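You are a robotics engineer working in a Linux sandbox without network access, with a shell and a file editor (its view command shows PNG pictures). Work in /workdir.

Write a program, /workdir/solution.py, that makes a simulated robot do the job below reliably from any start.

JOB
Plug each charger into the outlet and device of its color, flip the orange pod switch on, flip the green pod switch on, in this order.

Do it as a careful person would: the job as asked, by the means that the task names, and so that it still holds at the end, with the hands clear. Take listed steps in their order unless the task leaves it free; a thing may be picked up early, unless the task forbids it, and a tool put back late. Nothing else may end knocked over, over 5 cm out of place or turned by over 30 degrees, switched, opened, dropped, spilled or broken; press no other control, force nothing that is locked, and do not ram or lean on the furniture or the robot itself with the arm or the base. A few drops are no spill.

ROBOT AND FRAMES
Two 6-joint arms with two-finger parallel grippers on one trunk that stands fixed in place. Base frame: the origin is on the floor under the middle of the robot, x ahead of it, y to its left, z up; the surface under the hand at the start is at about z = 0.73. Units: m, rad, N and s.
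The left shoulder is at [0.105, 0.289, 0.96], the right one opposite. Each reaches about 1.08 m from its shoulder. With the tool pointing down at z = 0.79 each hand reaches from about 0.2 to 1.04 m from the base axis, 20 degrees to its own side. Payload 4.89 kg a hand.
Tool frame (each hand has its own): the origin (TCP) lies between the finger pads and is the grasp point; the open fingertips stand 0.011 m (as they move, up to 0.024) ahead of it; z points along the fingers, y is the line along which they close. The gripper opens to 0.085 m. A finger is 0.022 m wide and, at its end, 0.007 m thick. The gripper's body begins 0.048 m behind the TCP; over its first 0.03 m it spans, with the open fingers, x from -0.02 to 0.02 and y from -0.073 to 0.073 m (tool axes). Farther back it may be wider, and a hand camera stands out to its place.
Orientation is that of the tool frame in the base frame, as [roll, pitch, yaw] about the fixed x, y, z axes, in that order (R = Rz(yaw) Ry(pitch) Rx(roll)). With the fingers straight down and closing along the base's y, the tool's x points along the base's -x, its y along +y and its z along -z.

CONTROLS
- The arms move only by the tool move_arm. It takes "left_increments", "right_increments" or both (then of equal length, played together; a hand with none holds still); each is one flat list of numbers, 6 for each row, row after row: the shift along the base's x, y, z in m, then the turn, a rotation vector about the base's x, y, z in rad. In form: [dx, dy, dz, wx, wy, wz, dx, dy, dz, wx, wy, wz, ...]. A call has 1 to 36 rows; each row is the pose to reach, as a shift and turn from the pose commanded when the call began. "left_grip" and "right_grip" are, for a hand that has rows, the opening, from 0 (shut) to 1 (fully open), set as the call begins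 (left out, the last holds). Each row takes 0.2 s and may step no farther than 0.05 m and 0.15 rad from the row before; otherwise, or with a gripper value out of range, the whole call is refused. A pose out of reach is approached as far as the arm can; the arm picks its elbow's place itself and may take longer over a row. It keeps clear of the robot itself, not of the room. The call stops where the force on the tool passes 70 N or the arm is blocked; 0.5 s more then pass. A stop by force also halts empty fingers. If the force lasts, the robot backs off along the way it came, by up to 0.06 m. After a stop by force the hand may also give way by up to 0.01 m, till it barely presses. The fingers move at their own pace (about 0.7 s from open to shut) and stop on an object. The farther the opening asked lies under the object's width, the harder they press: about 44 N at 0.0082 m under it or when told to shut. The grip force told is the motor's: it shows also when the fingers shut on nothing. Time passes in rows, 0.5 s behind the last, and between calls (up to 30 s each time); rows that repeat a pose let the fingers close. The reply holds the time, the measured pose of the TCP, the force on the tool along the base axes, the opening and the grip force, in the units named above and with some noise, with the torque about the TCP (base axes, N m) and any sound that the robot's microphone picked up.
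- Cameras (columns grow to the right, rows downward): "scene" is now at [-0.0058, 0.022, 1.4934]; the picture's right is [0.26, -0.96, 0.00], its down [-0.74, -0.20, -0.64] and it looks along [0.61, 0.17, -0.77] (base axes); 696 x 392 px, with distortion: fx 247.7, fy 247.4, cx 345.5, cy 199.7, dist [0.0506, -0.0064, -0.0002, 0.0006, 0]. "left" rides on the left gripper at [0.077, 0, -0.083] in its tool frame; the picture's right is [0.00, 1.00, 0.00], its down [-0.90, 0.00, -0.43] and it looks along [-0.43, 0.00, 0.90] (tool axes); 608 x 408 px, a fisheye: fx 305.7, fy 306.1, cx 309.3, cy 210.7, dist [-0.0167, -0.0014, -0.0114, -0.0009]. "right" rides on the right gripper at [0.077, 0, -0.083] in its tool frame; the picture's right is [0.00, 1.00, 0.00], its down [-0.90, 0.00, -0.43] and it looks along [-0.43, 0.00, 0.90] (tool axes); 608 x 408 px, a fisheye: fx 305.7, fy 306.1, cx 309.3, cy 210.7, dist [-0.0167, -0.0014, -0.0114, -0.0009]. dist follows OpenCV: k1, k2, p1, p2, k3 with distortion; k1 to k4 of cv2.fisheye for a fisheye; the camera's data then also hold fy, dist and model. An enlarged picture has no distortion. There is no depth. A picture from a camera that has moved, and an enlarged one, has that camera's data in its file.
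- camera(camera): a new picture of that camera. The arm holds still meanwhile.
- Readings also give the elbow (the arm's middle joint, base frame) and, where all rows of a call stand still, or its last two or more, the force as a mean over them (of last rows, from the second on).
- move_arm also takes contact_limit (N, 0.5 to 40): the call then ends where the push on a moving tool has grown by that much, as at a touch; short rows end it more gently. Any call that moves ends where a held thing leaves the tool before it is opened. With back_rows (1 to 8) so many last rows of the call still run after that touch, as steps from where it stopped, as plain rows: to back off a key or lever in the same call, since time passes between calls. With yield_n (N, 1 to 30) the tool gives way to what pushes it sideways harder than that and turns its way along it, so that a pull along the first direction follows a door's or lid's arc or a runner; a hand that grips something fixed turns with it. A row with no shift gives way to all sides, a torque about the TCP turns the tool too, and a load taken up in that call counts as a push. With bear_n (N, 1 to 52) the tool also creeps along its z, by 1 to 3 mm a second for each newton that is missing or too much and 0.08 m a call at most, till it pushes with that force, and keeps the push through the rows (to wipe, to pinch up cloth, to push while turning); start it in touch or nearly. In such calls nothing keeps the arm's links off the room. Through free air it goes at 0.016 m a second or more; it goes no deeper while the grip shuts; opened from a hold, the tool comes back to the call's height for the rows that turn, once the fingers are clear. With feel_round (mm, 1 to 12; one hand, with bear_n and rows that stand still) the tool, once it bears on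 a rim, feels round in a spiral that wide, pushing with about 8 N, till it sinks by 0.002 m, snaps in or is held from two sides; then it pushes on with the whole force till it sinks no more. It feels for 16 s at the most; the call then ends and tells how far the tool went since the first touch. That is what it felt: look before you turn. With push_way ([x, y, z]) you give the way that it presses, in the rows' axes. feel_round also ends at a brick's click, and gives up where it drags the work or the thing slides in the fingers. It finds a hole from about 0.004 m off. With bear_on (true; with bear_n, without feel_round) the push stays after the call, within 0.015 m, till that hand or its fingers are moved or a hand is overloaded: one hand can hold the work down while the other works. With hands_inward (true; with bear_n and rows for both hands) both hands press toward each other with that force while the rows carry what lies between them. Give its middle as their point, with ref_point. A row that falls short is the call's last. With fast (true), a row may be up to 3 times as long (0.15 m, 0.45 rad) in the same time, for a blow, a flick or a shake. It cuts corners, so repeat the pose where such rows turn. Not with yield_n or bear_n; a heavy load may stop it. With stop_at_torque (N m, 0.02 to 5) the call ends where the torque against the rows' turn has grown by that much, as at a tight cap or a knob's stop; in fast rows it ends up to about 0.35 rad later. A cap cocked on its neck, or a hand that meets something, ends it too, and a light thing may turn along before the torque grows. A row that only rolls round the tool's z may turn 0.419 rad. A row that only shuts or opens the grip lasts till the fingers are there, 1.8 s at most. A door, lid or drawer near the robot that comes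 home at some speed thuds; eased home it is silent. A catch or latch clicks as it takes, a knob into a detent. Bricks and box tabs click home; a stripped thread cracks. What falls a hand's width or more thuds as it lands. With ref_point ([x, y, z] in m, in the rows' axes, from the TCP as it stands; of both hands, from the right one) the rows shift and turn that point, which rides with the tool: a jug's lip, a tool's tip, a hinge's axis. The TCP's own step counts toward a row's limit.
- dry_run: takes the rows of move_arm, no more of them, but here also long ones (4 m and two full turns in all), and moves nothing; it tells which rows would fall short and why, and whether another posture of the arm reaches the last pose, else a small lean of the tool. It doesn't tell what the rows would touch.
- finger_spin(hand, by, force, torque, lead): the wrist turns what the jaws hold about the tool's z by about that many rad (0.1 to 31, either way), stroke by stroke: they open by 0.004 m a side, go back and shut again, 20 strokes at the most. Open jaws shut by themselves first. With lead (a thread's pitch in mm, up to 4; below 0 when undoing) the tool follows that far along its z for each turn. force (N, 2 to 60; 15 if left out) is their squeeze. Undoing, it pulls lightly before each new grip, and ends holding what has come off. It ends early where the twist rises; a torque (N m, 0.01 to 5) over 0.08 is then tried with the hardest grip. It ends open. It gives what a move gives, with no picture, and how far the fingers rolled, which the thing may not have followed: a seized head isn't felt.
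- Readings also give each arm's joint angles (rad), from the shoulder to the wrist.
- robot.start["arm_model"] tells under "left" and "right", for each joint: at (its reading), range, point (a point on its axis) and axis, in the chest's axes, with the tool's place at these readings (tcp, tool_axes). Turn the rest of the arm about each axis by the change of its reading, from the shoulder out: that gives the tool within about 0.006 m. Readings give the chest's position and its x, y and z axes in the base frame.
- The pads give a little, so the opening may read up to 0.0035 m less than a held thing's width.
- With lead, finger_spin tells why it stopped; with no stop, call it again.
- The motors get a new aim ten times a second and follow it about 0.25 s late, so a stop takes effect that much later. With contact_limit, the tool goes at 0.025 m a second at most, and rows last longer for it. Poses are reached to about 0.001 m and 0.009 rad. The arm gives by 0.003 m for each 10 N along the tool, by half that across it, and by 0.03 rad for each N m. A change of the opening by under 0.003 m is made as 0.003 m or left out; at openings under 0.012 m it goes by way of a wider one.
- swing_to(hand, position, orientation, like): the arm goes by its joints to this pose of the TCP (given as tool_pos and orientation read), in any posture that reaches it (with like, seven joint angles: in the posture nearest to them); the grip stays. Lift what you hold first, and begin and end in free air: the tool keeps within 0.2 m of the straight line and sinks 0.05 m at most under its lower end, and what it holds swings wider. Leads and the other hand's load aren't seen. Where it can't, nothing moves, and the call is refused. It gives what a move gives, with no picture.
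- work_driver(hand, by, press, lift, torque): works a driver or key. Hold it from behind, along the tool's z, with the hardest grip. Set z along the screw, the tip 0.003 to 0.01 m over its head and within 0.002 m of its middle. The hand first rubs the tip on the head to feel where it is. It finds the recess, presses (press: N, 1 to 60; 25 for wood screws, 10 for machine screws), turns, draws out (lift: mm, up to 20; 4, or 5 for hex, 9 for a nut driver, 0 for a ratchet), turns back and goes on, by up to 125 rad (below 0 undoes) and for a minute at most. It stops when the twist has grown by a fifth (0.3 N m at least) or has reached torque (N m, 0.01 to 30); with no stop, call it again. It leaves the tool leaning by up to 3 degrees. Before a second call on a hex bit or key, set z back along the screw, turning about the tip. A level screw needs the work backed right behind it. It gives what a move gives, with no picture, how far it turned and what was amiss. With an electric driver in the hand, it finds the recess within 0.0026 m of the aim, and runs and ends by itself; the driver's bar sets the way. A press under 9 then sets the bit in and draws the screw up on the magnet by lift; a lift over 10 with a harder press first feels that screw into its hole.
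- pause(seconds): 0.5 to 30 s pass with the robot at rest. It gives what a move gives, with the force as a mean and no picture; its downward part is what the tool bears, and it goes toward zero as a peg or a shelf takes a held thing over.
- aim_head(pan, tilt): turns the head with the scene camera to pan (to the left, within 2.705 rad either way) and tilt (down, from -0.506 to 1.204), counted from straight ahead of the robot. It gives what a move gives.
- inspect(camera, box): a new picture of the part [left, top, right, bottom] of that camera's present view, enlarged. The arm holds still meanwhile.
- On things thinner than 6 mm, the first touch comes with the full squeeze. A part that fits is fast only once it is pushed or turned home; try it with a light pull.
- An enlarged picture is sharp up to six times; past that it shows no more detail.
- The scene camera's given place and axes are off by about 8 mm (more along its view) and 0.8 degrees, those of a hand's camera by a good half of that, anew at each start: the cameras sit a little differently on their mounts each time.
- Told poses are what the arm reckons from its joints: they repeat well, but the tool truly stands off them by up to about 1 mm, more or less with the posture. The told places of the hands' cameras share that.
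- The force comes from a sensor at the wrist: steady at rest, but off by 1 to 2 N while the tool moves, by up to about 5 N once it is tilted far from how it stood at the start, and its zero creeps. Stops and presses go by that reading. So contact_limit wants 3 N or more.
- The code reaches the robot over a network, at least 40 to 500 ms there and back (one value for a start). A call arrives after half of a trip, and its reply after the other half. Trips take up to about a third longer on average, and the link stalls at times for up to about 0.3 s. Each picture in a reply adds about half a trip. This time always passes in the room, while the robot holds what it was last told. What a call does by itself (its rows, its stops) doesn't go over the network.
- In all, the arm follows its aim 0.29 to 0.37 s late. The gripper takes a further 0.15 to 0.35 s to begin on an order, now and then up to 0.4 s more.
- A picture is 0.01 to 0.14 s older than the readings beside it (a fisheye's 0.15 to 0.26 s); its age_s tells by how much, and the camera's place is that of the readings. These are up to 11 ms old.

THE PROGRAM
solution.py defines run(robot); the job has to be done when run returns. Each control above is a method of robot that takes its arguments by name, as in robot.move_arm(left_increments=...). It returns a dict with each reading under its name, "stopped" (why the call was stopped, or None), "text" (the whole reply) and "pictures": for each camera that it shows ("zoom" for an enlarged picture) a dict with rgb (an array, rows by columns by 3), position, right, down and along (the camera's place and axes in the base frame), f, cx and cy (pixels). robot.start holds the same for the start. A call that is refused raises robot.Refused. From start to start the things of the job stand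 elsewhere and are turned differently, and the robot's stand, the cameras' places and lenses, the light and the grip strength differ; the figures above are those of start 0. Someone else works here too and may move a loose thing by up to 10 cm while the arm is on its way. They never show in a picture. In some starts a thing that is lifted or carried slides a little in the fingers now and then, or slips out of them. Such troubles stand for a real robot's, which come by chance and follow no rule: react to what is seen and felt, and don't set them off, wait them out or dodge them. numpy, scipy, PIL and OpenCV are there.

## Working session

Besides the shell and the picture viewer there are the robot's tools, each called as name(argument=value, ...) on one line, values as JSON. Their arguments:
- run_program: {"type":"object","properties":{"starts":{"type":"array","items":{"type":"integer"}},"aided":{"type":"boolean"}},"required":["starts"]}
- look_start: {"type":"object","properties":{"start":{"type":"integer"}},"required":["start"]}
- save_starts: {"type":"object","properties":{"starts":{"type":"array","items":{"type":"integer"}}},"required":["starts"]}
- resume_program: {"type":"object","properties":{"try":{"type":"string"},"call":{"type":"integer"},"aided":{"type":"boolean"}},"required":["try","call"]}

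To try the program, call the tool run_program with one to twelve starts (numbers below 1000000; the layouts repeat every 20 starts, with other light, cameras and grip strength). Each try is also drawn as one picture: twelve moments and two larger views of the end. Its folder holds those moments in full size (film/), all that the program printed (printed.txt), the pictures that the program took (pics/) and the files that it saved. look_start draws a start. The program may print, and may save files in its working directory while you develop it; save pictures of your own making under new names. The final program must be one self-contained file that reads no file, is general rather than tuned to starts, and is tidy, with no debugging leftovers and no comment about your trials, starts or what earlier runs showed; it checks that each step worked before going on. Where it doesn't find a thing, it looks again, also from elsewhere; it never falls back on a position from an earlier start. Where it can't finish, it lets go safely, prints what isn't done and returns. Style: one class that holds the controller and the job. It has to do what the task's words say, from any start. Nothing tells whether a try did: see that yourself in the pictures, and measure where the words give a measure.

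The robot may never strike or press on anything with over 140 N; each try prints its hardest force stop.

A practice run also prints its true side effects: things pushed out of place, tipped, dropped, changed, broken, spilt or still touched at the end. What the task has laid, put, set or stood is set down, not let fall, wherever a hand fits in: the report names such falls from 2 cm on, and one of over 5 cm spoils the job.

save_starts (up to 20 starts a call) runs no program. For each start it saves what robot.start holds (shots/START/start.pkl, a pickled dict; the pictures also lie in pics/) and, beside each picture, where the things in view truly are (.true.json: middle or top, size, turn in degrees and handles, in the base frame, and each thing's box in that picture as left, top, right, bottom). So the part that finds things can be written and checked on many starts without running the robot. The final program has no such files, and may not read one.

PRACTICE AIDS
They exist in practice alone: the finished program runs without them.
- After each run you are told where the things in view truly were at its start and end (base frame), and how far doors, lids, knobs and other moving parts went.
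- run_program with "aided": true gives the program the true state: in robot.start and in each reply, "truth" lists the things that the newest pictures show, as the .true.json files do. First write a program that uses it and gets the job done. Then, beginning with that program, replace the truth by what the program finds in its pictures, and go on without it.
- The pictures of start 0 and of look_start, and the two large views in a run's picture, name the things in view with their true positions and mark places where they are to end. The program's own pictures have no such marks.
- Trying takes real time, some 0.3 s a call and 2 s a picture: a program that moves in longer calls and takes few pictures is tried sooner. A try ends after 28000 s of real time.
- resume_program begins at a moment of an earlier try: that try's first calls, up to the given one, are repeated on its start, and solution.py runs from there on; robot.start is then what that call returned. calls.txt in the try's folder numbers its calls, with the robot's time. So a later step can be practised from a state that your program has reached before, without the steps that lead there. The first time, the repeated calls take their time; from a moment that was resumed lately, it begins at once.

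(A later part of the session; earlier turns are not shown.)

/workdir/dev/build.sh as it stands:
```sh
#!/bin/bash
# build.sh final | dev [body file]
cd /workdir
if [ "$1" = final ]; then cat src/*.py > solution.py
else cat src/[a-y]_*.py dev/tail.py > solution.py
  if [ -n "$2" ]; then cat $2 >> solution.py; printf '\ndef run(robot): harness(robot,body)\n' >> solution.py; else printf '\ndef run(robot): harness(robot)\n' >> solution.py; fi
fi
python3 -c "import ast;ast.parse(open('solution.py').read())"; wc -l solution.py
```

View /workdir/v/a.png

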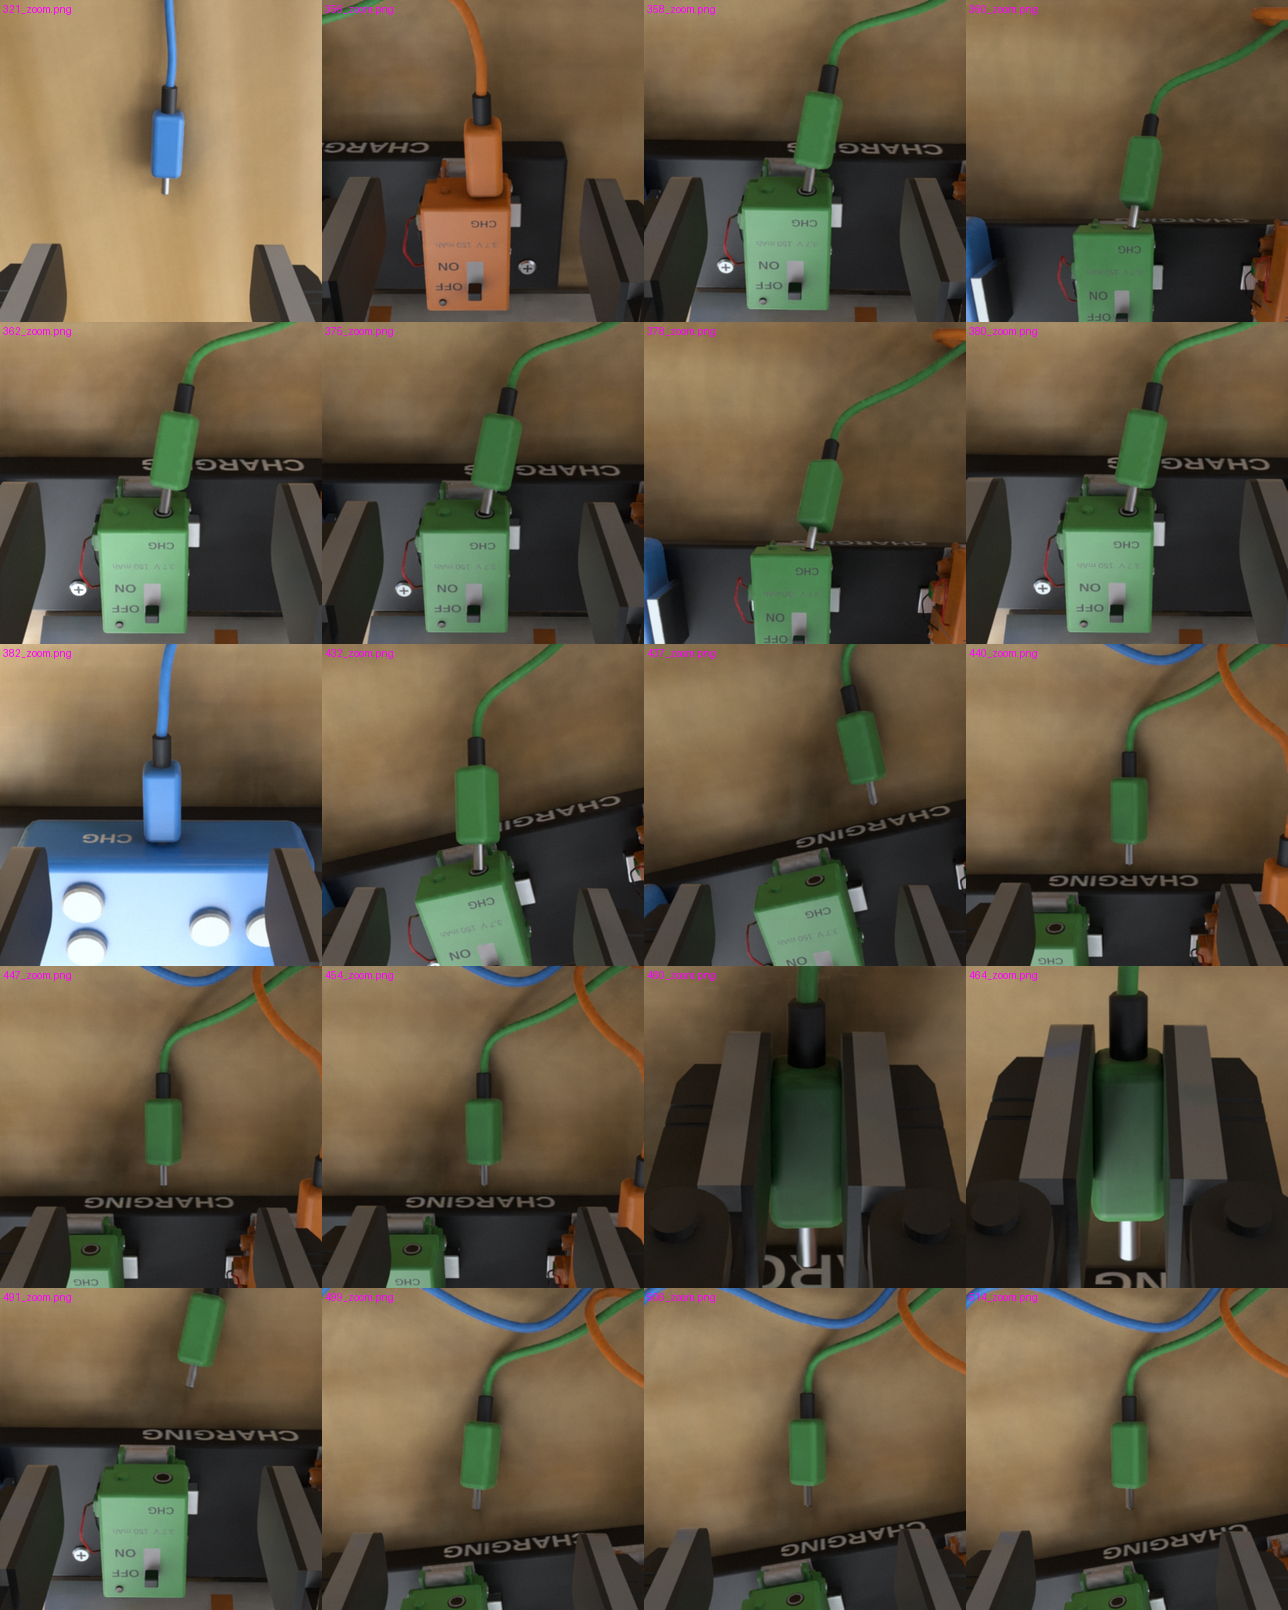

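```bash
cd /workdir && cat dev/replay.py; cat dev/tail.py; cat src/b_cam.py
```

```text
"""replay the perception of prepare() on the pictures of a run, with the code that ran there"""
import sys,glob,pickle; sys.path.insert(0,'/workdir/dev')
import numpy as np
from geo import load
from types import SimpleNamespace as NS
def pics(d): return [f for f in sorted(glob.glob(d+'/pics/*.png'),key=lambda f:int(f.split('/')[-1].split('_')[0])) if '/000_' not in f]
def strip(x):
    if isinstance(x,NS): return ('pic',x.n) if hasattr(x,'rgb') else x
    if isinstance(x,(list,tuple)): return type(x)(map(strip,x))
    return x
def replay(d,names=('spot_ports',)):
    G={}; exec(open(d+'/solution.py').read(),G); CJ=G['ChargingJob']; F=pics(d)
    start=pickle.load(open('/workdir/shots/%s/start.pkl'%d.split('start')[-1],'rb'))
    j=CJ(NS(start=start)); n=[0]; w=[0]; rec=[]
    def shot(*a):
        s=j.shot_of(load(F[n[0]])); s.n=n[0]; n[0]+=1; return s
    j.zoom=j.look=shot; j.go=j.travel=lambda *a,**k:None
    j.set_opening=lambda o: w.__setitem__(0,o+0.00015); j.width=lambda: w[0]; j.note_parts=lambda *a:None
    for name in names:
        def wrap(fn,name=name):
            def f(*a):
                out=fn(*a); rec.append(dict(name=name,args=strip(a),out=out,mount=j.mount_error.copy(),cast=j.cast.copy(),table=j.table,sockets=dict(j.sockets),held=None,told=j.told_mount)); return out
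            return f
        setattr(j,name,wrap(getattr(j,name)))
    ff=j.fit_fingers
    j.fit_fingers=lambda s,o: max((ff(s,[0.0852,x]) for x in (0.0277,0.0279,0.0281,0.0283,0.0285)),key=lambda r:r[1])
    j.prepare()
    return j,F,rec
if __name__=='__main__':
    for d in sorted(glob.glob('/workdir/runs/%s*'%sys.argv[1])):
        j,F,rec=replay(d); pickle.dump(rec,open(d+'/rec.pkl','wb'))
        print(d[-3:],np.round(j.mount_error*1e3,1),' | '.join('%.1f %.1f %.1f'%((p[0,3]*1e3+5)%50-5,(p[1,3]*1e3+20)%50-20,p[2,3]*1e3) for p in j.sockets.values()))
# ---- development harness (not part of the final program)
import pickle, time, traceback, copy
class Spy:
    def __init__(s,r,log): s.r=r; s.log=log; s.start=r.start; s.Refused=r.Refused; s.n=0; s.pics=0
    def __getattr__(s,name):
        def call(**k):
            out=getattr(s.r,name)(**k); s.n+=1
            for p in out.get('pictures',{}).values(): p['n']=s.pics; s.pics+=1
            if name=='move_arm':
                inc=k.get('left_increments') or k.get('right_increments'); o={a:b for a,b in k.items() if 'increments' not in a}
                extra=[l for l in out['text'].split('\n') if not l.startswith(('left','right','chest','head','t:'))]
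                s.log(f"  #{s.n} t{out['t']:.0f} d{np.round(np.array(inc[-6:])*1e3,1).tolist()} {o or ''} p{out['left_tool_pos']} o{out['left_orientation']} F{out['left_ft_force']} w{out['left_gripper_width']} {out['stopped'] or ''} {extra or ''}")
            else:
                T=out.get('truth') or []; T=T if isinstance(T,list) else [t for v in T.values() for t in v]
                s.log(f"  #{s.n} {name} pic{s.pics-1} "+' '.join(f"[{t['name'].replace(' charger plug','P').replace(' charger','C')} {np.round(np.array(t['centre'])*1e3).astype(int).tolist()} y{t.get('yaw')} t{t.get('tilt')}]" for t in T if isinstance(t,dict) and t['name'].endswith(('charger','plug'))))
            return out
        return call
def brief(x,d=0):
    if isinstance(x,np.ndarray):
        if x.shape==(4,4):
            try: return f"<{np.round(x[:3,3]*1e3,1).tolist()} ypr{np.round(Rotation.from_matrix(x[:3,:3]).as_euler('xyz',degrees=True)[::-1],1).tolist()}>"
            except Exception: return '<?>'
        return str(np.round(x,4).tolist()) if x.size<10 else '[..]'
    if isinstance(x,SimpleNamespace): return f'pic{x.n}' if hasattr(x,'rgb') else '{'+' '.join(f'{k}={brief(v)}' for k,v in vars(x).items() if k not in ('trail','rest'))+'}'
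    if isinstance(x,(list,tuple)): return '('+' '.join(map(brief,x))+')'
    if isinstance(x,dict): return '{'+' '.join(f'{k}={brief(v)}' for k,v in x.items())+'}'
    if isinstance(x,(float,np.floating)): return f'{x:.4g}'
    return '.' if callable(x) else str(x)
def strip(x):
    if isinstance(x,SimpleNamespace): return ('pic',x.n) if hasattr(x,'rgb') else SimpleNamespace(**{k:strip(v) for k,v in vars(x).items()})
    if isinstance(x,(list,tuple)): return type(x)(map(strip,x))
    return None if callable(x) else copy.deepcopy(x)
def harness(robot,body=None):
    f=open('log.txt','w'); rec=[]
    def log(t): f.write(t+'\n'); f.flush()
    global print
    import builtins
    def print(*a):
        t=' '.join(map(str,a)); log('PRINT '+t)
        if 'is plugged in' not in t and 'is switched on' not in t and 'are done' not in t: builtins.print(t)
    job=ChargingJob(Spy(robot,log))
    so=job.shot_of
    def shot_of(p): s=so(p); s.n=p.get('n',-1); return s
    job.shot_of=shot_of
    depth=[0]
    def wrap(name,keep):
        fn=getattr(job,name)
        def w(*a,**k):
            if name=='fit_part' and depth[0]: return fn(*a,**k)
            depth[0]+=name=='fit_lying'
            if not keep: log(f'> {name} {brief(a)}')
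            out=fn(*a,**k); depth[0]-=name=='fit_lying'
            if keep:
                log(f'= {name} {brief(a)} -> {brief(out)}')
                rec.append(dict(name=name,args=strip(a),out=strip(out),mount=job.mount_error.copy(),cast=job.cast.copy(),table=job.table,sockets=dict(job.sockets),held=strip(job.held)))
            elif out is not None or job.held: log(f'< {name} {brief(out)} {brief(job.held) if job.held else ""}')
            return out
        setattr(job,name,w)
    for n in dir(job):
        if n.startswith(('fit_','spot_ports','spot_knobs','slot_ahead','find_row')): wrap(n,True)
    for n in 'examine plan_grasp take bring measure_grip insert confirm push relax gap_at_socket set_down search switch_on locate_knob recover tow stand_up take_back press_home regrasp'.split():
        if hasattr(job,n): wrap(n,False)
    try: (body or ChargingJob.run)(job)
    except Exception: print(traceback.format_exc()[-600:])
    log('sockets '+brief(job.sockets)+f' table {job.table:.4f} cpu {time.process_time():.0f}')
    builtins.print(f'seated {len(job.seated)} switched {job.switched}')
    pickle.dump(rec,open('rec.pkl','wb'))
    # ------------------------------------------------------------------ pictures

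    def told_pose(self, picture):
        pose = self.pose(picture['position'])
        pose[:3, :3] = Rotation.from_matrix(np.c_[picture['right'], picture['down'], picture['along']]).as_matrix()
        return pose

    def mount(self, error):
        """The camera's pose in the hand's frame, if it is off its told place and axes by this error."""
        mount = self.pose(self.told_mount[:3, 3] + error[:3])
        mount[:3, :3] = Rotation.from_rotvec(error[3:]).as_matrix() @ self.told_mount[:3, :3]
        return mount

    def shot_of(self, picture):
        hand = self.told_pose(picture) @ np.linalg.inv(self.told_mount)
        return SimpleNamespace(
            rgb=np.asarray(picture['rgb'], np.float32), hand=hand, maps=None,
            camera=hand @ self.mount(self.mount_error), lens=picture.get('dist'),
            focal=np.array([picture['f'], picture.get('fy', picture['f'])]),
            centre=np.array([picture['cx'], picture['cy']]))

    @staticmethod
    def project(shot, points):
        local = (np.asarray(points) - shot.camera[:3, 3]) @ shot.camera[:3, :3]
        across, depth = local[..., :2], local[..., 2:]
        if shot.lens is None:
            return across / np.maximum(depth, 1e-4) * shot.focal + shot.centre
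        radius = np.linalg.norm(across, axis=-1, keepdims=True) + 1e-12
        angle = np.minimum(np.arctan2(radius, depth), 1.3)
        angle = angle * np.polyval([*shot.lens[::-1], 1], angle ** 2)
        return across / radius * angle * shot.focal + shot.centre

    @staticmethod
    def sample(image, pixels):
        """The image's values at these pixels, zero outside of it."""
        flat = np.asarray(pixels, np.float32).reshape(-1, 2)
        rows = np.resize(flat, (len(flat) // 1024 + 1, 1024, 2))
        values = cv2.remap(image, rows, None, cv2.INTER_LINEAR)
        return values.reshape(-1, *image.shape[2:])[:len(flat)].reshape(pixels.shape[:-1] + image.shape[2:])

    def seen(self, shot, name, points):
        """The values of one of the shot's maps at points of the room."""
        return self.sample(self.maps(shot)[name], self.project(shot, points))

    @staticmethod
    def chroma(shot):
        log = np.log(cv2.GaussianBlur(shot.rgb, (0, 0), 0.8) + 8)
        return log[..., 0] - log[..., 1], log[..., 1] - log[..., 2]

    def balance_colours(self, shots):
        """Takes the camera's colour cast from the wood of the table."""
        wood = []
        for shot in shots:
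            red, yellow = (part[:200] for part in self.chroma(shot))
            level = shot.rgb[:200, :, 0]
            chosen = (level > 70) & (level < 245) & (red > 0.05) & (red + yellow > 0.2)
            wood.append(np.c_[red[chosen], yellow[chosen]])
        wood = np.concatenate(wood)
        if len(wood) > 1000:
            self.cast = np.median(wood, 0) - [0.2, 0.28]

    def maps(self, shot):
        """Images that are about 1 where the shot shows a colour or black, and 0 on the table."""
        if shot.maps is None:
            red, yellow = (part - cast for part, cast in zip(self.chroma(shot), self.cast))
            level = cv2.GaussianBlur(shot.rgb.max(2), (0, 0), 0.8)
            warmth = (red + yellow) / 1.23 - np.maximum(abs(red - 0.7 * yellow) - 0.3, 0)
            wood = ((warmth > 0.2) & (warmth < 0.55) & (level > 50)) | (level > 250)
            lit = np.clip((level - 15) / 25, 0, 1)

            def background(image, default):
                small = cv2.resize(np.where(wood, image, default).astype(np.float32), None,
                                   fx=0.125, fy=0.125, interpolation=cv2.INTER_AREA)
                small = cv2.medianBlur(np.clip(small, 0, 255).astype(np.uint8), 11)
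                return cv2.resize(small, level.shape[::-1]).astype(np.float32)

            wood_warmth = np.clip(background(255 * warmth, 100) / 255, 0.15, 0.5)
            wood_level = background(level, np.median(level[wood]) if wood.any() else 128)
            shot.maps = {
                'orange': np.clip((warmth - wood_warmth) / 0.4 - 0.15, 0, 1) * lit,
                'green': np.clip(np.minimum(-red, yellow) / 0.3 - 0.1, 0, 1) * lit,
                'blue': np.clip(np.minimum(-yellow, -red - yellow) / 0.3 - 0.1, 0, 1) * lit,
                'black': np.clip((0.8 - level / wood_level) / 0.4, 0, 1),
                'wood': np.clip(warmth / 0.2, level > 235, 1) * np.clip(2.5 * level / wood_level - 0.75, 0, 1),
                'level': level,
                'chroma': np.stack([red, yellow], -1) * lit[..., None],
            }
            shot.maps = {name: image.astype(np.float32) for name, image in shot.maps.items()}
            shot.maps.update({f'unbridged {colour}': shot.maps[colour] for colour in self.COLOURS})
            if shot.lens is None:
                shot.maps.update({colour: self.bridged(shot, colour) for colour in self.COLOURS})
        return shot.maps

    def bridged(self, shot, colour):
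        """A colour's map in an enlarged shot, filled in where a lead of another colour crosses it."""
        crossed = np.max([shot.maps[other] for other in self.COLOURS if other != colour], 0)
        span = 2 * int(0.025 * shot.focal[0]) + 1
        closed = cv2.morphologyEx(shot.maps[colour], cv2.MORPH_CLOSE, np.ones((span, span), np.uint8))
        return np.where(cv2.dilate(crossed, np.ones((9, 9), np.uint8)) > 0.4, closed, shot.maps[colour])

    # ------------------------------------------------------------------ fitting outlines

    def outline(self, shot, solid, spacing=6.0):
        """Points along the outline of a convex solid in a shot, and their outward normals."""
        pixels = self.project(shot, solid)
        first = cv2.convexHull(pixels.astype(np.float32), returnPoints=False)[:, 0]
        second = np.roll(first, -1)
        sides = pixels[second] - pixels[first]
        lengths = np.linalg.norm(sides, axis=1)
        walked = np.r_[0, np.cumsum(lengths)]
        stops = np.linspace(0, walked[-1], int(np.clip(walked[-1] / spacing, 16, 240)), endpoint=False)
        side = np.searchsorted(walked, stops, 'right') - 1
        share = ((stops - walked[side]) / lengths[side])[:, None]
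        points = solid[first[side]] * (1 - share) + solid[second[side]] * share
        return points, sides[side][:, ::-1] * [1, -1] / lengths[side, None]

    @staticmethod
    def everywhere(points, _):
        return np.ones(len(points), bool)

    def edges(self, image, pixels, normals, reach):
        """Where the image falls most steeply along each normal, and how steeply."""
        steps = np.arange(-reach - 2, reach + 3.0)
        lines = pixels[:, None] + steps[:, None] * normals[:, None]
        along = normals[:, None, ::-1] * [1, -1]
        profiles = np.mean([self.sample(image, lines + k * along) for k in range(-2, 3)], 0)
        fall = -np.gradient(cv2.GaussianBlur(profiles, (0, 1), max(0.8, reach / 12)), axis=1)
        best = np.argmax((fall * np.exp(-0.5 * (steps / reach) ** 2))[:, 2:-2], 1) + 2
        before, peak, after = (fall[np.arange(len(best)), best + k] for k in (-1, 0, 1))
        between = (before - after) / np.minimum(2 * (before - 2 * peak + after), -1e-9)
        return steps[best] + np.clip(between, -1, 1), peak

    def fit(self, outlines, place, spread, reaches):
        """Moves a model until its outlines lie on the edges in the shots.

        place(values) gives the model's pose and spread says how far each value may be from zero.
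        outlines lists (shot, image, solid, keep): a solid of the model, an image in which it is
        brighter than its surroundings, and keep(points, normals), which picks the visible part of
        its outline. Returns the values and the share of the outline that found its edge.
        """
        values, spread = np.zeros(len(spread)), np.asarray(spread, float)
        for reach in reaches:
            pose, marks = place(values), []
            for shot, image, solid, keep in outlines:
                points, normals = self.outline(shot, self.apply(pose, solid))
                pixels = self.project(shot, points)
                points = self.apply(np.linalg.inv(pose), points)
                chosen = ((pixels > 3) & (pixels < np.array(image.shape[::-1]) - 4)).all(1) & keep(points, normals)
                if chosen.sum() < 4:
                    continue
                points, normals, pixels = points[chosen], normals[chosen], pixels[chosen]
                offsets, steepness = self.edges(image, pixels, normals, reach)
                weights = np.clip(steepness / max(0.6 * np.percentile(steepness, 75), 1e-6), 0, 1)
                marks.append((shot, points, normals, pixels + offsets[:, None] * normals, weights))
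            if not marks:
                return values, 0.0

            def misses(trial):
                pose = place(trial)
                return np.concatenate([((self.project(shot, self.apply(pose, points)) - found) * normals).sum(1)
                                       for shot, points, normals, found, _ in marks])

            weights = np.concatenate([mark[-1] for mark in marks])
            for round_ in range(4):
                miss = misses(values)
                slopes = np.stack([(misses(values + 1e-5 * unit) - miss) / 1e-5 for unit in np.eye(len(values))], 1)
                scale = max(reach / (2 + 2 * round_), 0.7)
                trust = weights / (1 + (miss / scale) ** 2) / (3 * scale) ** 2
                values = values - np.linalg.solve(slopes.T @ (trust[:, None] * slopes) + np.diag(spread ** -2),
                                                  slopes.T @ (trust * miss) + values / spread ** 2)
        return values, float(np.mean((abs(misses(values)) < 2) & (weights > 0.3)))

    def fit_fingers(self, shots, openings):
        """The error of the camera's mount, from the finger pads' outlines in shots of one hand pose."""
        outlines = []
        for shot, opening in zip(shots, openings):
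            view = SimpleNamespace(**{**vars(shot), 'camera': np.eye(4)})
            for side in (-1, 1):
                def clear(_, normals, side=side):
                    return (normals[:, 0] * side < -0.3) | (normals[:, 1] < -0.9)
                outlines.append((view, -shot.rgb[..., 0], self.finger_pad(opening, side), clear))
        for start in 0.008 * np.r_[np.zeros((1, 6)), np.eye(3, 6), -np.eye(3, 6)]:
            error, quality = self.fit(outlines, lambda error, start=start: np.linalg.inv(self.mount(start + error)),
                                      [0.004] * 3 + [0.006] * 3, (70, 50, 30, 15, 8, 4, 3))
            if quality > 0.7:
                break
        return start + error, quality
```

save_starts(starts=[218])

```text
shots/218: start.pkl, pics/000_scene.true.json, pics/000_right.true.json, pics/000_left.true.json
```

```bash
cd /workdir && sed -n '/def fit_part/,/def spot_knobs/p' src/c_find.py | head -120; python3 dev/replay.py 029_start218
```

```text
    def fit_part(self, shot, colour, kind, start, spread, reaches, **model):
        """The pose of a part that is near start, and how well it fits."""
        def place(values):
            return start @ self.pose(values[:3], *values[3:])

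        values, quality = self.fit(self.part_outlines(shot, colour, kind, **model), place, spread, reaches)
        return place(values), quality

    def fit_lying(self, shot, colour, kind, rough):
        """The exact pose of a part on the table, how well it fits, and whether it lies on its side.

        A plug is so light that its lead can prop it up or hold it on an edge.
        """
        size = self.SHAPES[kind].size
        lies = [(0, size[2] / 2, 1e-4), (np.pi / 2, size[1] / 2, 1e-4)]
        if kind == 'plug':
            lies[1:] = [(roll, 0.7 * size[2], 0.1) for roll in (0, np.pi / 4)]
        results = []
        for swerve, (roll, height, lean) in itertools.product((0, -0.17, 0.17), lies):
            start = self.pose([*rough[:2, 3], self.table + height], self.yaw_of(rough) + swerve)
            pose, quality = self.fit_part(shot, colour, kind, start, [0.005, 0.005, 0.01 * lean, 0.2, lean, lean],
                                          (24, 14, 8, 4), roll=roll)
            results.append(SimpleNamespace(pose=self.pose(pose[:3, 3], self.yaw_of(pose)), quality=quality,
                                           on_side=roll > 1))
            if quality > 0.85:
                break
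        return max(results, key=lambda result: result.quality)

    def face_grid(self, frame, across, up, step):
        """Points on the upright plane through a frame's origin, rows running upward."""
        return self.apply(frame, self.grid([0], np.arange(-across, across, step), np.arange(-up, up, step))[0]
                          .transpose(1, 0, 2))

    def fit_outlet(self, shots, colour, rough):
        """The middle of an outlet, from its coloured frame, and how well that fits."""
        def plate(size, radius):
            return self.rounded_box([2 * radius, *size], radius) * [0, 1, 1]

        outlines = []
        for shot in shots:
            tint = self.maps(shot)['chroma'] @ np.float32(self.HUES[colour])
            outlines += [(shot, tint, plate(self.OUTLET_FRAME, 0.0034), self.everywhere),
                         (shot, -tint, plate(self.OUTLET_INSIDE, 0.0005), self.everywhere)]

        def place(values):
            return rough @ self.pose(values[:3], values[3])

        values, quality = self.fit(outlines, place, [0.01, 0.01, 0.005, 0.1], (70, 50, 30, 15, 8, 4))
        return place(values), quality

    def port_image(self, shot, colour):
        """An image that is bright on a device's coloured shell and dark on what is set into it."""
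        maps = self.maps(shot)
        return maps[f'unbridged {colour}'] * np.sqrt(maps['level'])

    def spot_ports(self, shot, colour, rough, across):
        """Places on a device's front, best first, where a dark round hole is set into its colour."""
        step = 0.00025
        points = self.face_grid(rough, across, 0.03, step)
        turns = np.linspace(0, 2 * np.pi, 12, endpoint=False)
        circle = np.round(0.005 / step * np.c_[np.cos(turns), np.sin(turns)]).astype(int)

        def middle_and_ring(image, width):
            face = self.sample(image, self.project(shot, points))
            smooth = cv2.GaussianBlur(face, (0, 0), 0.0005 / step)
            return (cv2.GaussianBlur(face, (0, 0), width / step),
                    np.sort([np.roll(smooth, shift, (0, 1)) for shift in circle], 0))

        hole, shell = middle_and_ring(self.port_image(shot, colour), 0.0012)
        scores = (shell[:3].mean(0) - hole) / (shell[:3].mean(0) + 2)
        level, levels = middle_and_ring(self.maps(shot)['level'], 0.0006)
        rim = circle.max()
        dark = np.pad((level < 0.7 * np.median(levels, 0))[rim:-rim, rim:-rim], rim)
        return [points[index] for index in self.peaks(scores, 31, 6) if scores[index] > 0.25 and dark[index]][:3]

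    def fit_port(self, shot, colour, rough):
        """The middle of a round port in the upright plane through rough, and how well it fits."""
        def place(values):
            oval = np.eye(4)
            oval[1:3, 1:] += [[values[2], values[4], values[0]], [values[4], values[3], values[1]]]
            return rough @ oval

        outline = shot, -self.port_image(shot, colour), self.rod(0, 0, 0.003), self.everywhere
        values, quality = self.fit([outline], place, [0.003, 0.003, 0.2, 0.2, 0.1], (14, 8, 4))
        return place(values)[:3, 3], quality

    @staticmethod
    def triangulate(shots, points):
        """Where the sight lines from each shot through its point meet, and by how much they miss."""
        origins = [shot.camera[:3, 3] for shot in shots]
        ways = [(point - origin) / np.linalg.norm(point - origin) for point, origin in zip(points, origins)]
        across = [np.eye(3) - np.outer(way, way) for way in ways]
        meeting = np.linalg.solve(sum(across), sum(a @ origin for a, origin in zip(across, origins)))
        return meeting, max(np.linalg.norm(a @ (meeting - origin)) for a, origin in zip(across, origins))

    def spot_knobs(self, shot, pod_top):
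218 [ 1.7  2.   1.8 -4.3  0.   4.6] 19.5 -14.9 771.7 | 19.6 0.0 771.7 | 19.5 15.1 771.7 | 19.8 -13.2 775.9 | 19.7 6.7 775.9 | 19.9 -9.7 762.4
```

```bash
cd /workdir && dev/build.sh dev
```

```text
1528 solution.py
```

run_program(starts=[218], aided=true)

```text
start 218: the program ran to its end; ended at 489 s after 309 calls; force stops 0; side effects: none; picture: runs/031_start218/film.png
truly, at the start (base frame, m): orange charger lead middle [0.651, 0.232, 0.733]; orange charger middle [0.679, 0.49, 0.747], turned -19.0 degrees; orange charger plug middle [0.673, -0.016, 0.736], turned -163.0 degrees; green charger lead middle [0.604, 0.283, 0.733]; green charger middle [0.589, 0.531, 0.747], turned -9.0 degrees; green charger plug middle [0.668, 0.055, 0.736], turned -153.0 degrees; blue charger lead middle [0.429, 0.136, 0.733]; blue charger middle [0.465, 0.37, 0.747], turned -21.0 degrees; blue charger plug middle [0.444, -0.088, 0.736], turned -165.0 degrees; yellow gear middle [0.624, -0.242, 0.752], turned -90.0 degrees; receiver module middle [0.678, -0.25, 0.755], turned -90.0 degrees; white gear middle [0.624, -0.31, 0.752], turned -90.0 degrees; drive housing middle [0.525, -0.32, 0.751], turned -90.0 degrees; battery pack middle [0.678, -0.31, 0.756], turned -90.0 degrees; red shaft gear middle [0.624, -0.378, 0.77], turned -90.0 degrees; drive motor middle [0.678, -0.37, 0.755], turned -90.0 degrees
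truly, at the end (base frame, m): orange charger lead middle [0.636, 0.319, 0.75]; orange charger middle [0.698, 0.535, 0.771], turned -90.0 degrees; orange charger plug middle [0.706, 0.185, 0.776], turned -88.0 degrees; green charger lead middle [0.613, 0.296, 0.749]; green charger middle [0.698, 0.45, 0.772], turned -90.0 degrees; green charger plug middle [0.706, 0.106, 0.776], turned -178.0 degrees; blue charger lead middle [0.621, 0.18, 0.747]; blue charger middle [0.697, 0.365, 0.772], turned -90.0 degrees; blue charger plug middle [0.706, -0.01, 0.763], turned -90.0 degrees; green pod switch middle [0.748, 0.102, 0.789], slid to 0.006 (shut 0.0, open 0.006); charging chart middle [0.904, 0.26, 0.863], turned -90.0 degrees; red shaft gear middle [0.624, -0.378, 0.77], turned -90.0 degrees; receiver module middle [0.678, -0.25, 0.755], turned -90.0 degrees; drive housing middle [0.525, -0.32, 0.751], turned -90.0 degrees; yellow gear middle [0.624, -0.242, 0.752], turned -90.0 degrees
truly, parts that move: orange pod switch slides from 0 (shut) to 6 (open) mm: -0 at the start, -0 to 6 on the way, 6 at the end; green pod switch slides from 0 (shut) to 6 (open) mm: -0 at the start, -0 to 6 on the way, 6 at the end
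seated 6 switched ['orange', 'green']
```

```bash
cd /workdir && python3 dev/lg.py 031_start218 0 100000 m > /tmp/l.txt; n=$(grep -n "fit_lying.*green plug" /tmp/l.txt | head -1 | cut -d: -f1); sed -n "$n,\$p" /tmp/l.txt | head -62 | cut -c1-175; sed -n '/def part_outlines/,/def fit_part/p' src/c_find.py
```

```text
288 fit_lying pic41 green plug {pose=<[659.7 105.7 735.7] ypr[-69.3 0.0 0.0]> quality=0.9344 on_side=False} T[659 105 736] y-159.0 t90
291 < plan_grasp {hand=<[662.2 68.1 755.2] ypr[-74.0 0.0 0.0]> opening=0.023 width=0.012 along=-0.004 firm=True cost=0.2 met=0 leads=()} 
293   #168 t270 d[1.3 4.4 -8.4 -1.8 -1.1 11.2] {grip: 0.270} p[0.6622 0.0681 0.8217] o[-3.141 -0.002 1.848] F[0.0 -0.2 0.1] w0.0231  
294   #169 t273 d[-0.0 0.0 -66.5 -1.8 -1.1 1.2] {contact_limit: 6} p[0.6629 0.0682 0.7555] o[-3.141 0.007 1.848] F[-0.4 0.3 0.2] w0.0231  
295   #170 t275 d[0.0 0.0 0.0 0.0 0.0 0.0] {grip: 0.0} p[0.6629 0.0682 0.7555] o[-3.141 0.007 1.848] F[-0.2 0.3 0.3] w0.012  
296   #171 t276 d[0.0 0.0 2.0 0.0 0.0 0.0]  p[0.663 0.0683 0.7576] o[-3.141 0.007 1.848] F[-0.1 -0.3 -0.2] w0.012  
297 < take None grip=<[3.8 -0.7 -19.9] ypr[0.1 0.4 0.0]>}
300 fit_part pic42 orange plug (<[664.0 64.1 736.8] ypr[-74.1 0.5 0.0]> 1) T[664 64 738] y-164.0 t90
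303   #173 t279 d[0.0 0.0 40.3 -0.0 -0.0 0.0] {contact_limit: 5} p[0.6623 0.0686 0.7976] o[-3.141 0.007 1.848] F[-0.2 -0.3 -0.1] w0.012  
304   #174 t280 d[-3.6 -0.0 0.0 -0.0 -0.0 0.0] {contact_limit: 5} p[0.6593 0.068 0.7975] o[-3.141 0.007 1.848] F[0.0 0.1 -0.1] w0.012  
306 > insert ()
307   #175 t286 d[3.4 118.9 0.4 -5.1 -6.5 1294.4] {contact_limit: 5} p[0.6628 0.1873 0.7979] o[3.142 0.011 -3.14] F[0.2 -0.5 -0.3] w0.012  
310 fit_part pic43 orange plug (<[667.4 187.4 777.8] ypr[0.1 -0.3 0.0]> 0.7105) T[667 187 778] y-90.0 t92
312   #177 t289 d[18.2 -0.6 -0.6 -0.4 6.2 -0.3] {contact_limit: 5} p[0.6803 0.1864 0.7976] o[3.142 0.011 -3.14] F[-0.3 0.1 -0.2] w0.012  
313   #178 t290 d[9.7 0.3 -2.3 -0.4 6.2 -0.3] {contact_limit: 5} p[0.6901 0.1866 0.7947] o[-3.138 0.002 -3.14] F[0.0 -0.2 0.0] w0.012  
314   #179 t292 d[-0.1 0.1 0.6 2.8 -2.8 -0.2] {contact_limit: 5} p[0.69 0.1865 0.7957] o[-3.138 0.002 -3.14] F[-0.4 0.0 -0.1] w0.012  
315   #180 t293 d[0.0 0.2 -0.4 2.8 -2.8 -0.2] {contact_limit: 5} p[0.69 0.1865 0.7957] o[-3.138 0.002 -3.14] F[-0.1 0.1 -0.1] w0.012  
316   #181 t296 d[10.1 0.0 0.0 0.0 0.0 0.0] {contact_limit: 8} p[0.6972 0.1866 0.7952] o[3.134 0.0 -3.141] F[-0.1 -0.3 0.2] w0.012 stopped in row 6 (left hand): the force on t
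318   #182 t297 d[2.4 0.0 0.0 0.0 0.0 0.0]  p[0.6973 0.1869 0.7952] o[-3.14 0.0 3.14] F[-6.2 -1.1 1.4] w0.012  
319   #183 t298 d[2.4 0.0 0.0 0.0 0.0 0.0]  p[0.6982 0.1867 0.7954] o[-3.14 -0.005 3.14] F[-11.9 0.0 2.5] w0.012  
320   #184 t299 d[1.9 0.0 0.0 0.0 0.0 0.0]  p[0.7006 0.1868 0.7954] o[3.141 -0.005 3.142] F[-11.4 0.5 2.1] w0.012  
321   #185 t300 d[1.5 0.0 0.0 0.0 0.0 0.0]  p[0.702 0.1869 0.7953] o[-3.14 -0.005 3.14] F[-11.0 -0.4 2.7] w0.012  [heard: snap]
322 < push True
324   #186 t301 d[-2.5 -0.1 0.6 0.0 0.0 0.0]  p[0.7019 0.1869 0.7951] o[3.142 0.002 3.14] F[-3.6 -1.1 0.4] w0.012  
325   #187 t302 d[-0.8 -0.3 0.1 0.0 0.0 0.0]  p[0.7019 0.1869 0.7951] o[3.14 0.004 -3.142] F[-0.5 -0.6 -2.9] w0.012  
326   #188 t304 d[-0.1 -0.2 -0.6 0.0 0.0 0.0]  p[0.7018 0.1868 0.7951] o[3.14 0.005 3.141] F[-0.9 -0.6 -0.6] w0.012  
328   #189 t306 d[0.0 0.0 0.0 0.0 0.0 0.0] {grip: 0.247} p[0.7018 0.1868 0.7951] o[3.14 0.005 3.141] F[-0.4 -0.2 0.2] w0.0208  
329 < insert True 
330 > confirm ((orange plug) True)
332   #190 t307 d[0.0 0.0 34.6 0.0 0.0 0.0]  p[0.7015 0.1865 0.8294] o[3.14 0.005 3.141] F[-0.2 0.2 -0.1] w0.0208  
333   #191 t309 d[-4.5 0.3 10.3 -1.6 5.0 1.4] {grip: 0.588} p[0.6973 0.1863 0.84] o[3.14 0.005 3.141] F[-0.4 -0.2 0.1] w0.0496  
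335 fit_part pic44 orange plug (<[705.9 186.8 775.6] ypr[0.5 0.0 -0.0]> 0.7838) T[706 186 776] y-90.0 t92
336 < gap_at_socket (0.001055 False) 
337 PRINT orange plug is plugged in
339   #193 t312 d[-37.6 -80.6 -10.3 1.6 5.3 -1208.6] {grip: 0.588} p[0.66 0.106 0.8298] o[3.14 -0.003 1.934] F[-0.1 0.1 0.0] w0.0496  
341 fit_lying pic45 green plug {pose=<[661.2 158.6 738.3] ypr[-68.5 0.0 0.0]> quality=0.8966 on_side=False} T[661 158 740] y-138.0 t81
342   #195 t314 d[1.2 52.6 -0.1 -3.4 0.4 12.2] {grip: 0.588} p[0.661 0.1587 0.8296] o[3.14 -0.002 1.943] F[0.2 -0.3 0.3] w0.0496  
344 fit_lying pic46 green plug {pose=<[661.4 157.7 737.5] ypr[-66.0 0.0 0.0]> quality=0.6271 on_side=False} T[661 158 740] y-138.0 t81
347 < plan_grasp {hand=<[664.2 142.5 757.2] ypr[-66.0 0.0 8.6]> opening=0.0239 width=0.012 along=0.015 firm=False cost=4.25 met=0 leads=()} 
348 > tow ((green plug) {pose=<[661.4, 157.7
349   #197 t317 d[-5.7 -20.2 -7.9 55.3 -137.7 46.3] {grip: 0.281} p[0.6551 0.1388 0.8224] o[2.993 0.003 1.995] F[0.1 -0.2 0.1] w0.0235  
350   #198 t321 d[9.1 3.7 -65.2 3.3 -0.1 -5.5] {contact_limit: 6} p[0.6643 0.1419 0.7566] o[2.995 -0.003 1.988] F[0.0 -0.3 0.7] w0.0235  
351   #199 t323 d[0.0 0.0 0.0 0.0 0.0 0.0] {grip: 0.0} p[0.6643 0.1419 0.7566] o[2.995 -0.003 1.988] F[-0.3 -0.3 0.7] w0.012  
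352   #200 t324 d[0.0 0.0 2.0 0.0 0.0 0.0]  p[0.6643 0.1418 0.7589] o[2.995 -0.003 1.988] F[-0.1 -0.2 0.1] w0.012  
353   #201 t326 d[-20.0 -10.0 0.0 0.0 0.0 0.0] {contact_limit: 8} p[0.6445 0.1324 0.7589] o[2.993 -0.003 1.988] F[0.8 -0.1 0.2] w0.012  
354   #202 t327 d[0.0 0.0 -2.0 0.0 0.0 0.0]  p[0.6444 0.1324 0.7569] o[2.995 -0.003 1.988] F[0.6 0.2 0.2] w0.012  
355   #203 t329 d[0.0 0.0 0.0 0.0 0.0 0.0] {grip: 0.247} p[0.6444 0.1324 0.7569] o[2.995 -0.003 1.988] F[0.2 0.1 0.4] w0.0208  
357   #204 t331 d[0.0 0.0 72.8 0.0 0.0 0.0]  p[0.6444 0.1323 0.8297] o[2.993 -0.003 1.988] F[0.3 -0.3 0.0] w0.0208  
358   #205 t333 d[-2.9 15.3 -0.0 -62.9 134.6 0.2] {grip: 0.588} p[0.6413 0.1476 0.8298] o[3.14 0.004 1.988] F[0.2 -0.2 0.0] w0.0496  
360 fit_lying pic47 green plug {pose=<[644.9 148.3 735.7] ypr[-79.3 0.0 0.0]> quality=0.8793 on_side=False} T[644 149 739] y-126.0 t81
361   #207 t335 d[3.6 0.7 -0.1 3.4 2.7 -229.6] {grip: 0.588} p[0.6451 0.148 0.8292] o[3.14 -0.003 1.758] F[-0.3 0.2 -0.1] w0.0496  
363 fit_lying pic48 green plug {pose=<[644.7 149.2 737.9] ypr[-78.1 0.0 0.0]> quality=0.8621 on_side=False} T[644 149 739] y-126.0 t81
366 < plan_grasp {hand=<[643.9 153.1 755.2] ypr[-78.1 0.0 0.0]> opening=0.023 width=0.012 along=-0.004 firm=True cost=0.2 met=0 leads=()} 
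368   #209 t337 d[-1.2 5.1 -7.5 -3.3 1.0 20.2] {grip: 0.270} p[0.6445 0.1533 0.822] o[-3.135 -0.001 1.775] F[0.1 -0.1 -0.1] w0.0229  
369   #210 t341 d[-0.6 -0.2 -66.8 0.4 -6.7 3.2] {contact_limit: 6} p[0.644 0.1528 0.7549] o[-3.141 -0.003 1.784] F[0.2 -0.3 0.3] w0.0229  
370   #211 t343 d[0.0 0.0 0.0 0.0 0.0 0.0] {grip: 0.0} p[0.644 0.1529 0.7549] o[3.14 0.005 1.784] F[0.2 -0.1 0.4] w0.012  
371   #212 t344 d[0.0 0.0 2.0 0.0 0.0 0.0]  p[0.6437 0.1531 0.7571] o[3.14 0.005 1.784] F[0.1 0.1 -0.1] w0.012  
372 < take None grip=<[3.7 -0.1 -17.0] ypr[-0.3 0.3 -0.1]>}
375 fit_part pic49 green plug (<[644.6 150.0 739.5] ypr[-78.1 -0.1 0.0]> 0.6842) T[645 149 741] y-77.0 t81
376 fit_part pic49 green plug (<[644.9 148.5 739.3] ypr[-78.1 9.4 -0.0]> 0.9444) T[645 149 741] y-77.0 t81
379   #214 t347 d[0.0 0.0 37.7 0.0 -0.0 0.0] {contact_limit: 5} p[0.6437 0.1532 0.7944] o[3.14 0.005 1.784] F[0.0 -0.4 -0.5] w0.012  
380   #215 t349 d[-21.2 -0.0 0.0 0.0 -0.0 0.0] {contact_limit: 5} p[0.6224 0.1531 0.7949] o[3.14 -0.004 1.782] F[0.7 0.0 0.5] w0.012  
    def part_outlines(self, shot, colour, kind, roll=0.0, hidden=None):
        """What fit needs of a part: its coloured body and its black sleeve.

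        hidden names what can't be trusted: the 'flanks' between the fingers or the 'front' in a socket.
        """
        shape = self.SHAPES[kind]
        back = -shape.size[0] / 2
        body = self.apply(self.pose(roll=roll), self.rounded_box(shape.size, shape.radius))
        sleeve = self.rod(back - shape.sleeve, back, shape.sleeve_radius)
        maps = self.maps(shot)

        def clear_of_sleeve(points, normals):
            clear = (points[:, 0] > 0) | (abs(points[:, 1]) > 1.5 * shape.sleeve_radius)
            if hidden == 'flanks':
                clear &= (abs(normals[:, 0]) < 0.4) | (points[:, 0] < -0.018)
            return clear & (points[:, 0] < 0) if hidden == 'front' else clear

        def clear_of_body_and_lead(points, _):
            return (points[:, 0] < back - 0.6 * shape.sleeve) & (abs(points[:, 1]) > 0.7 * shape.sleeve_radius)

        return [(shot, maps[colour], body, clear_of_sleeve), (shot, -maps['level'], sleeve, clear_of_body_and_lead)]

    def fit_part(self, shot, colour, kind, start, spread, reaches, **model):
```

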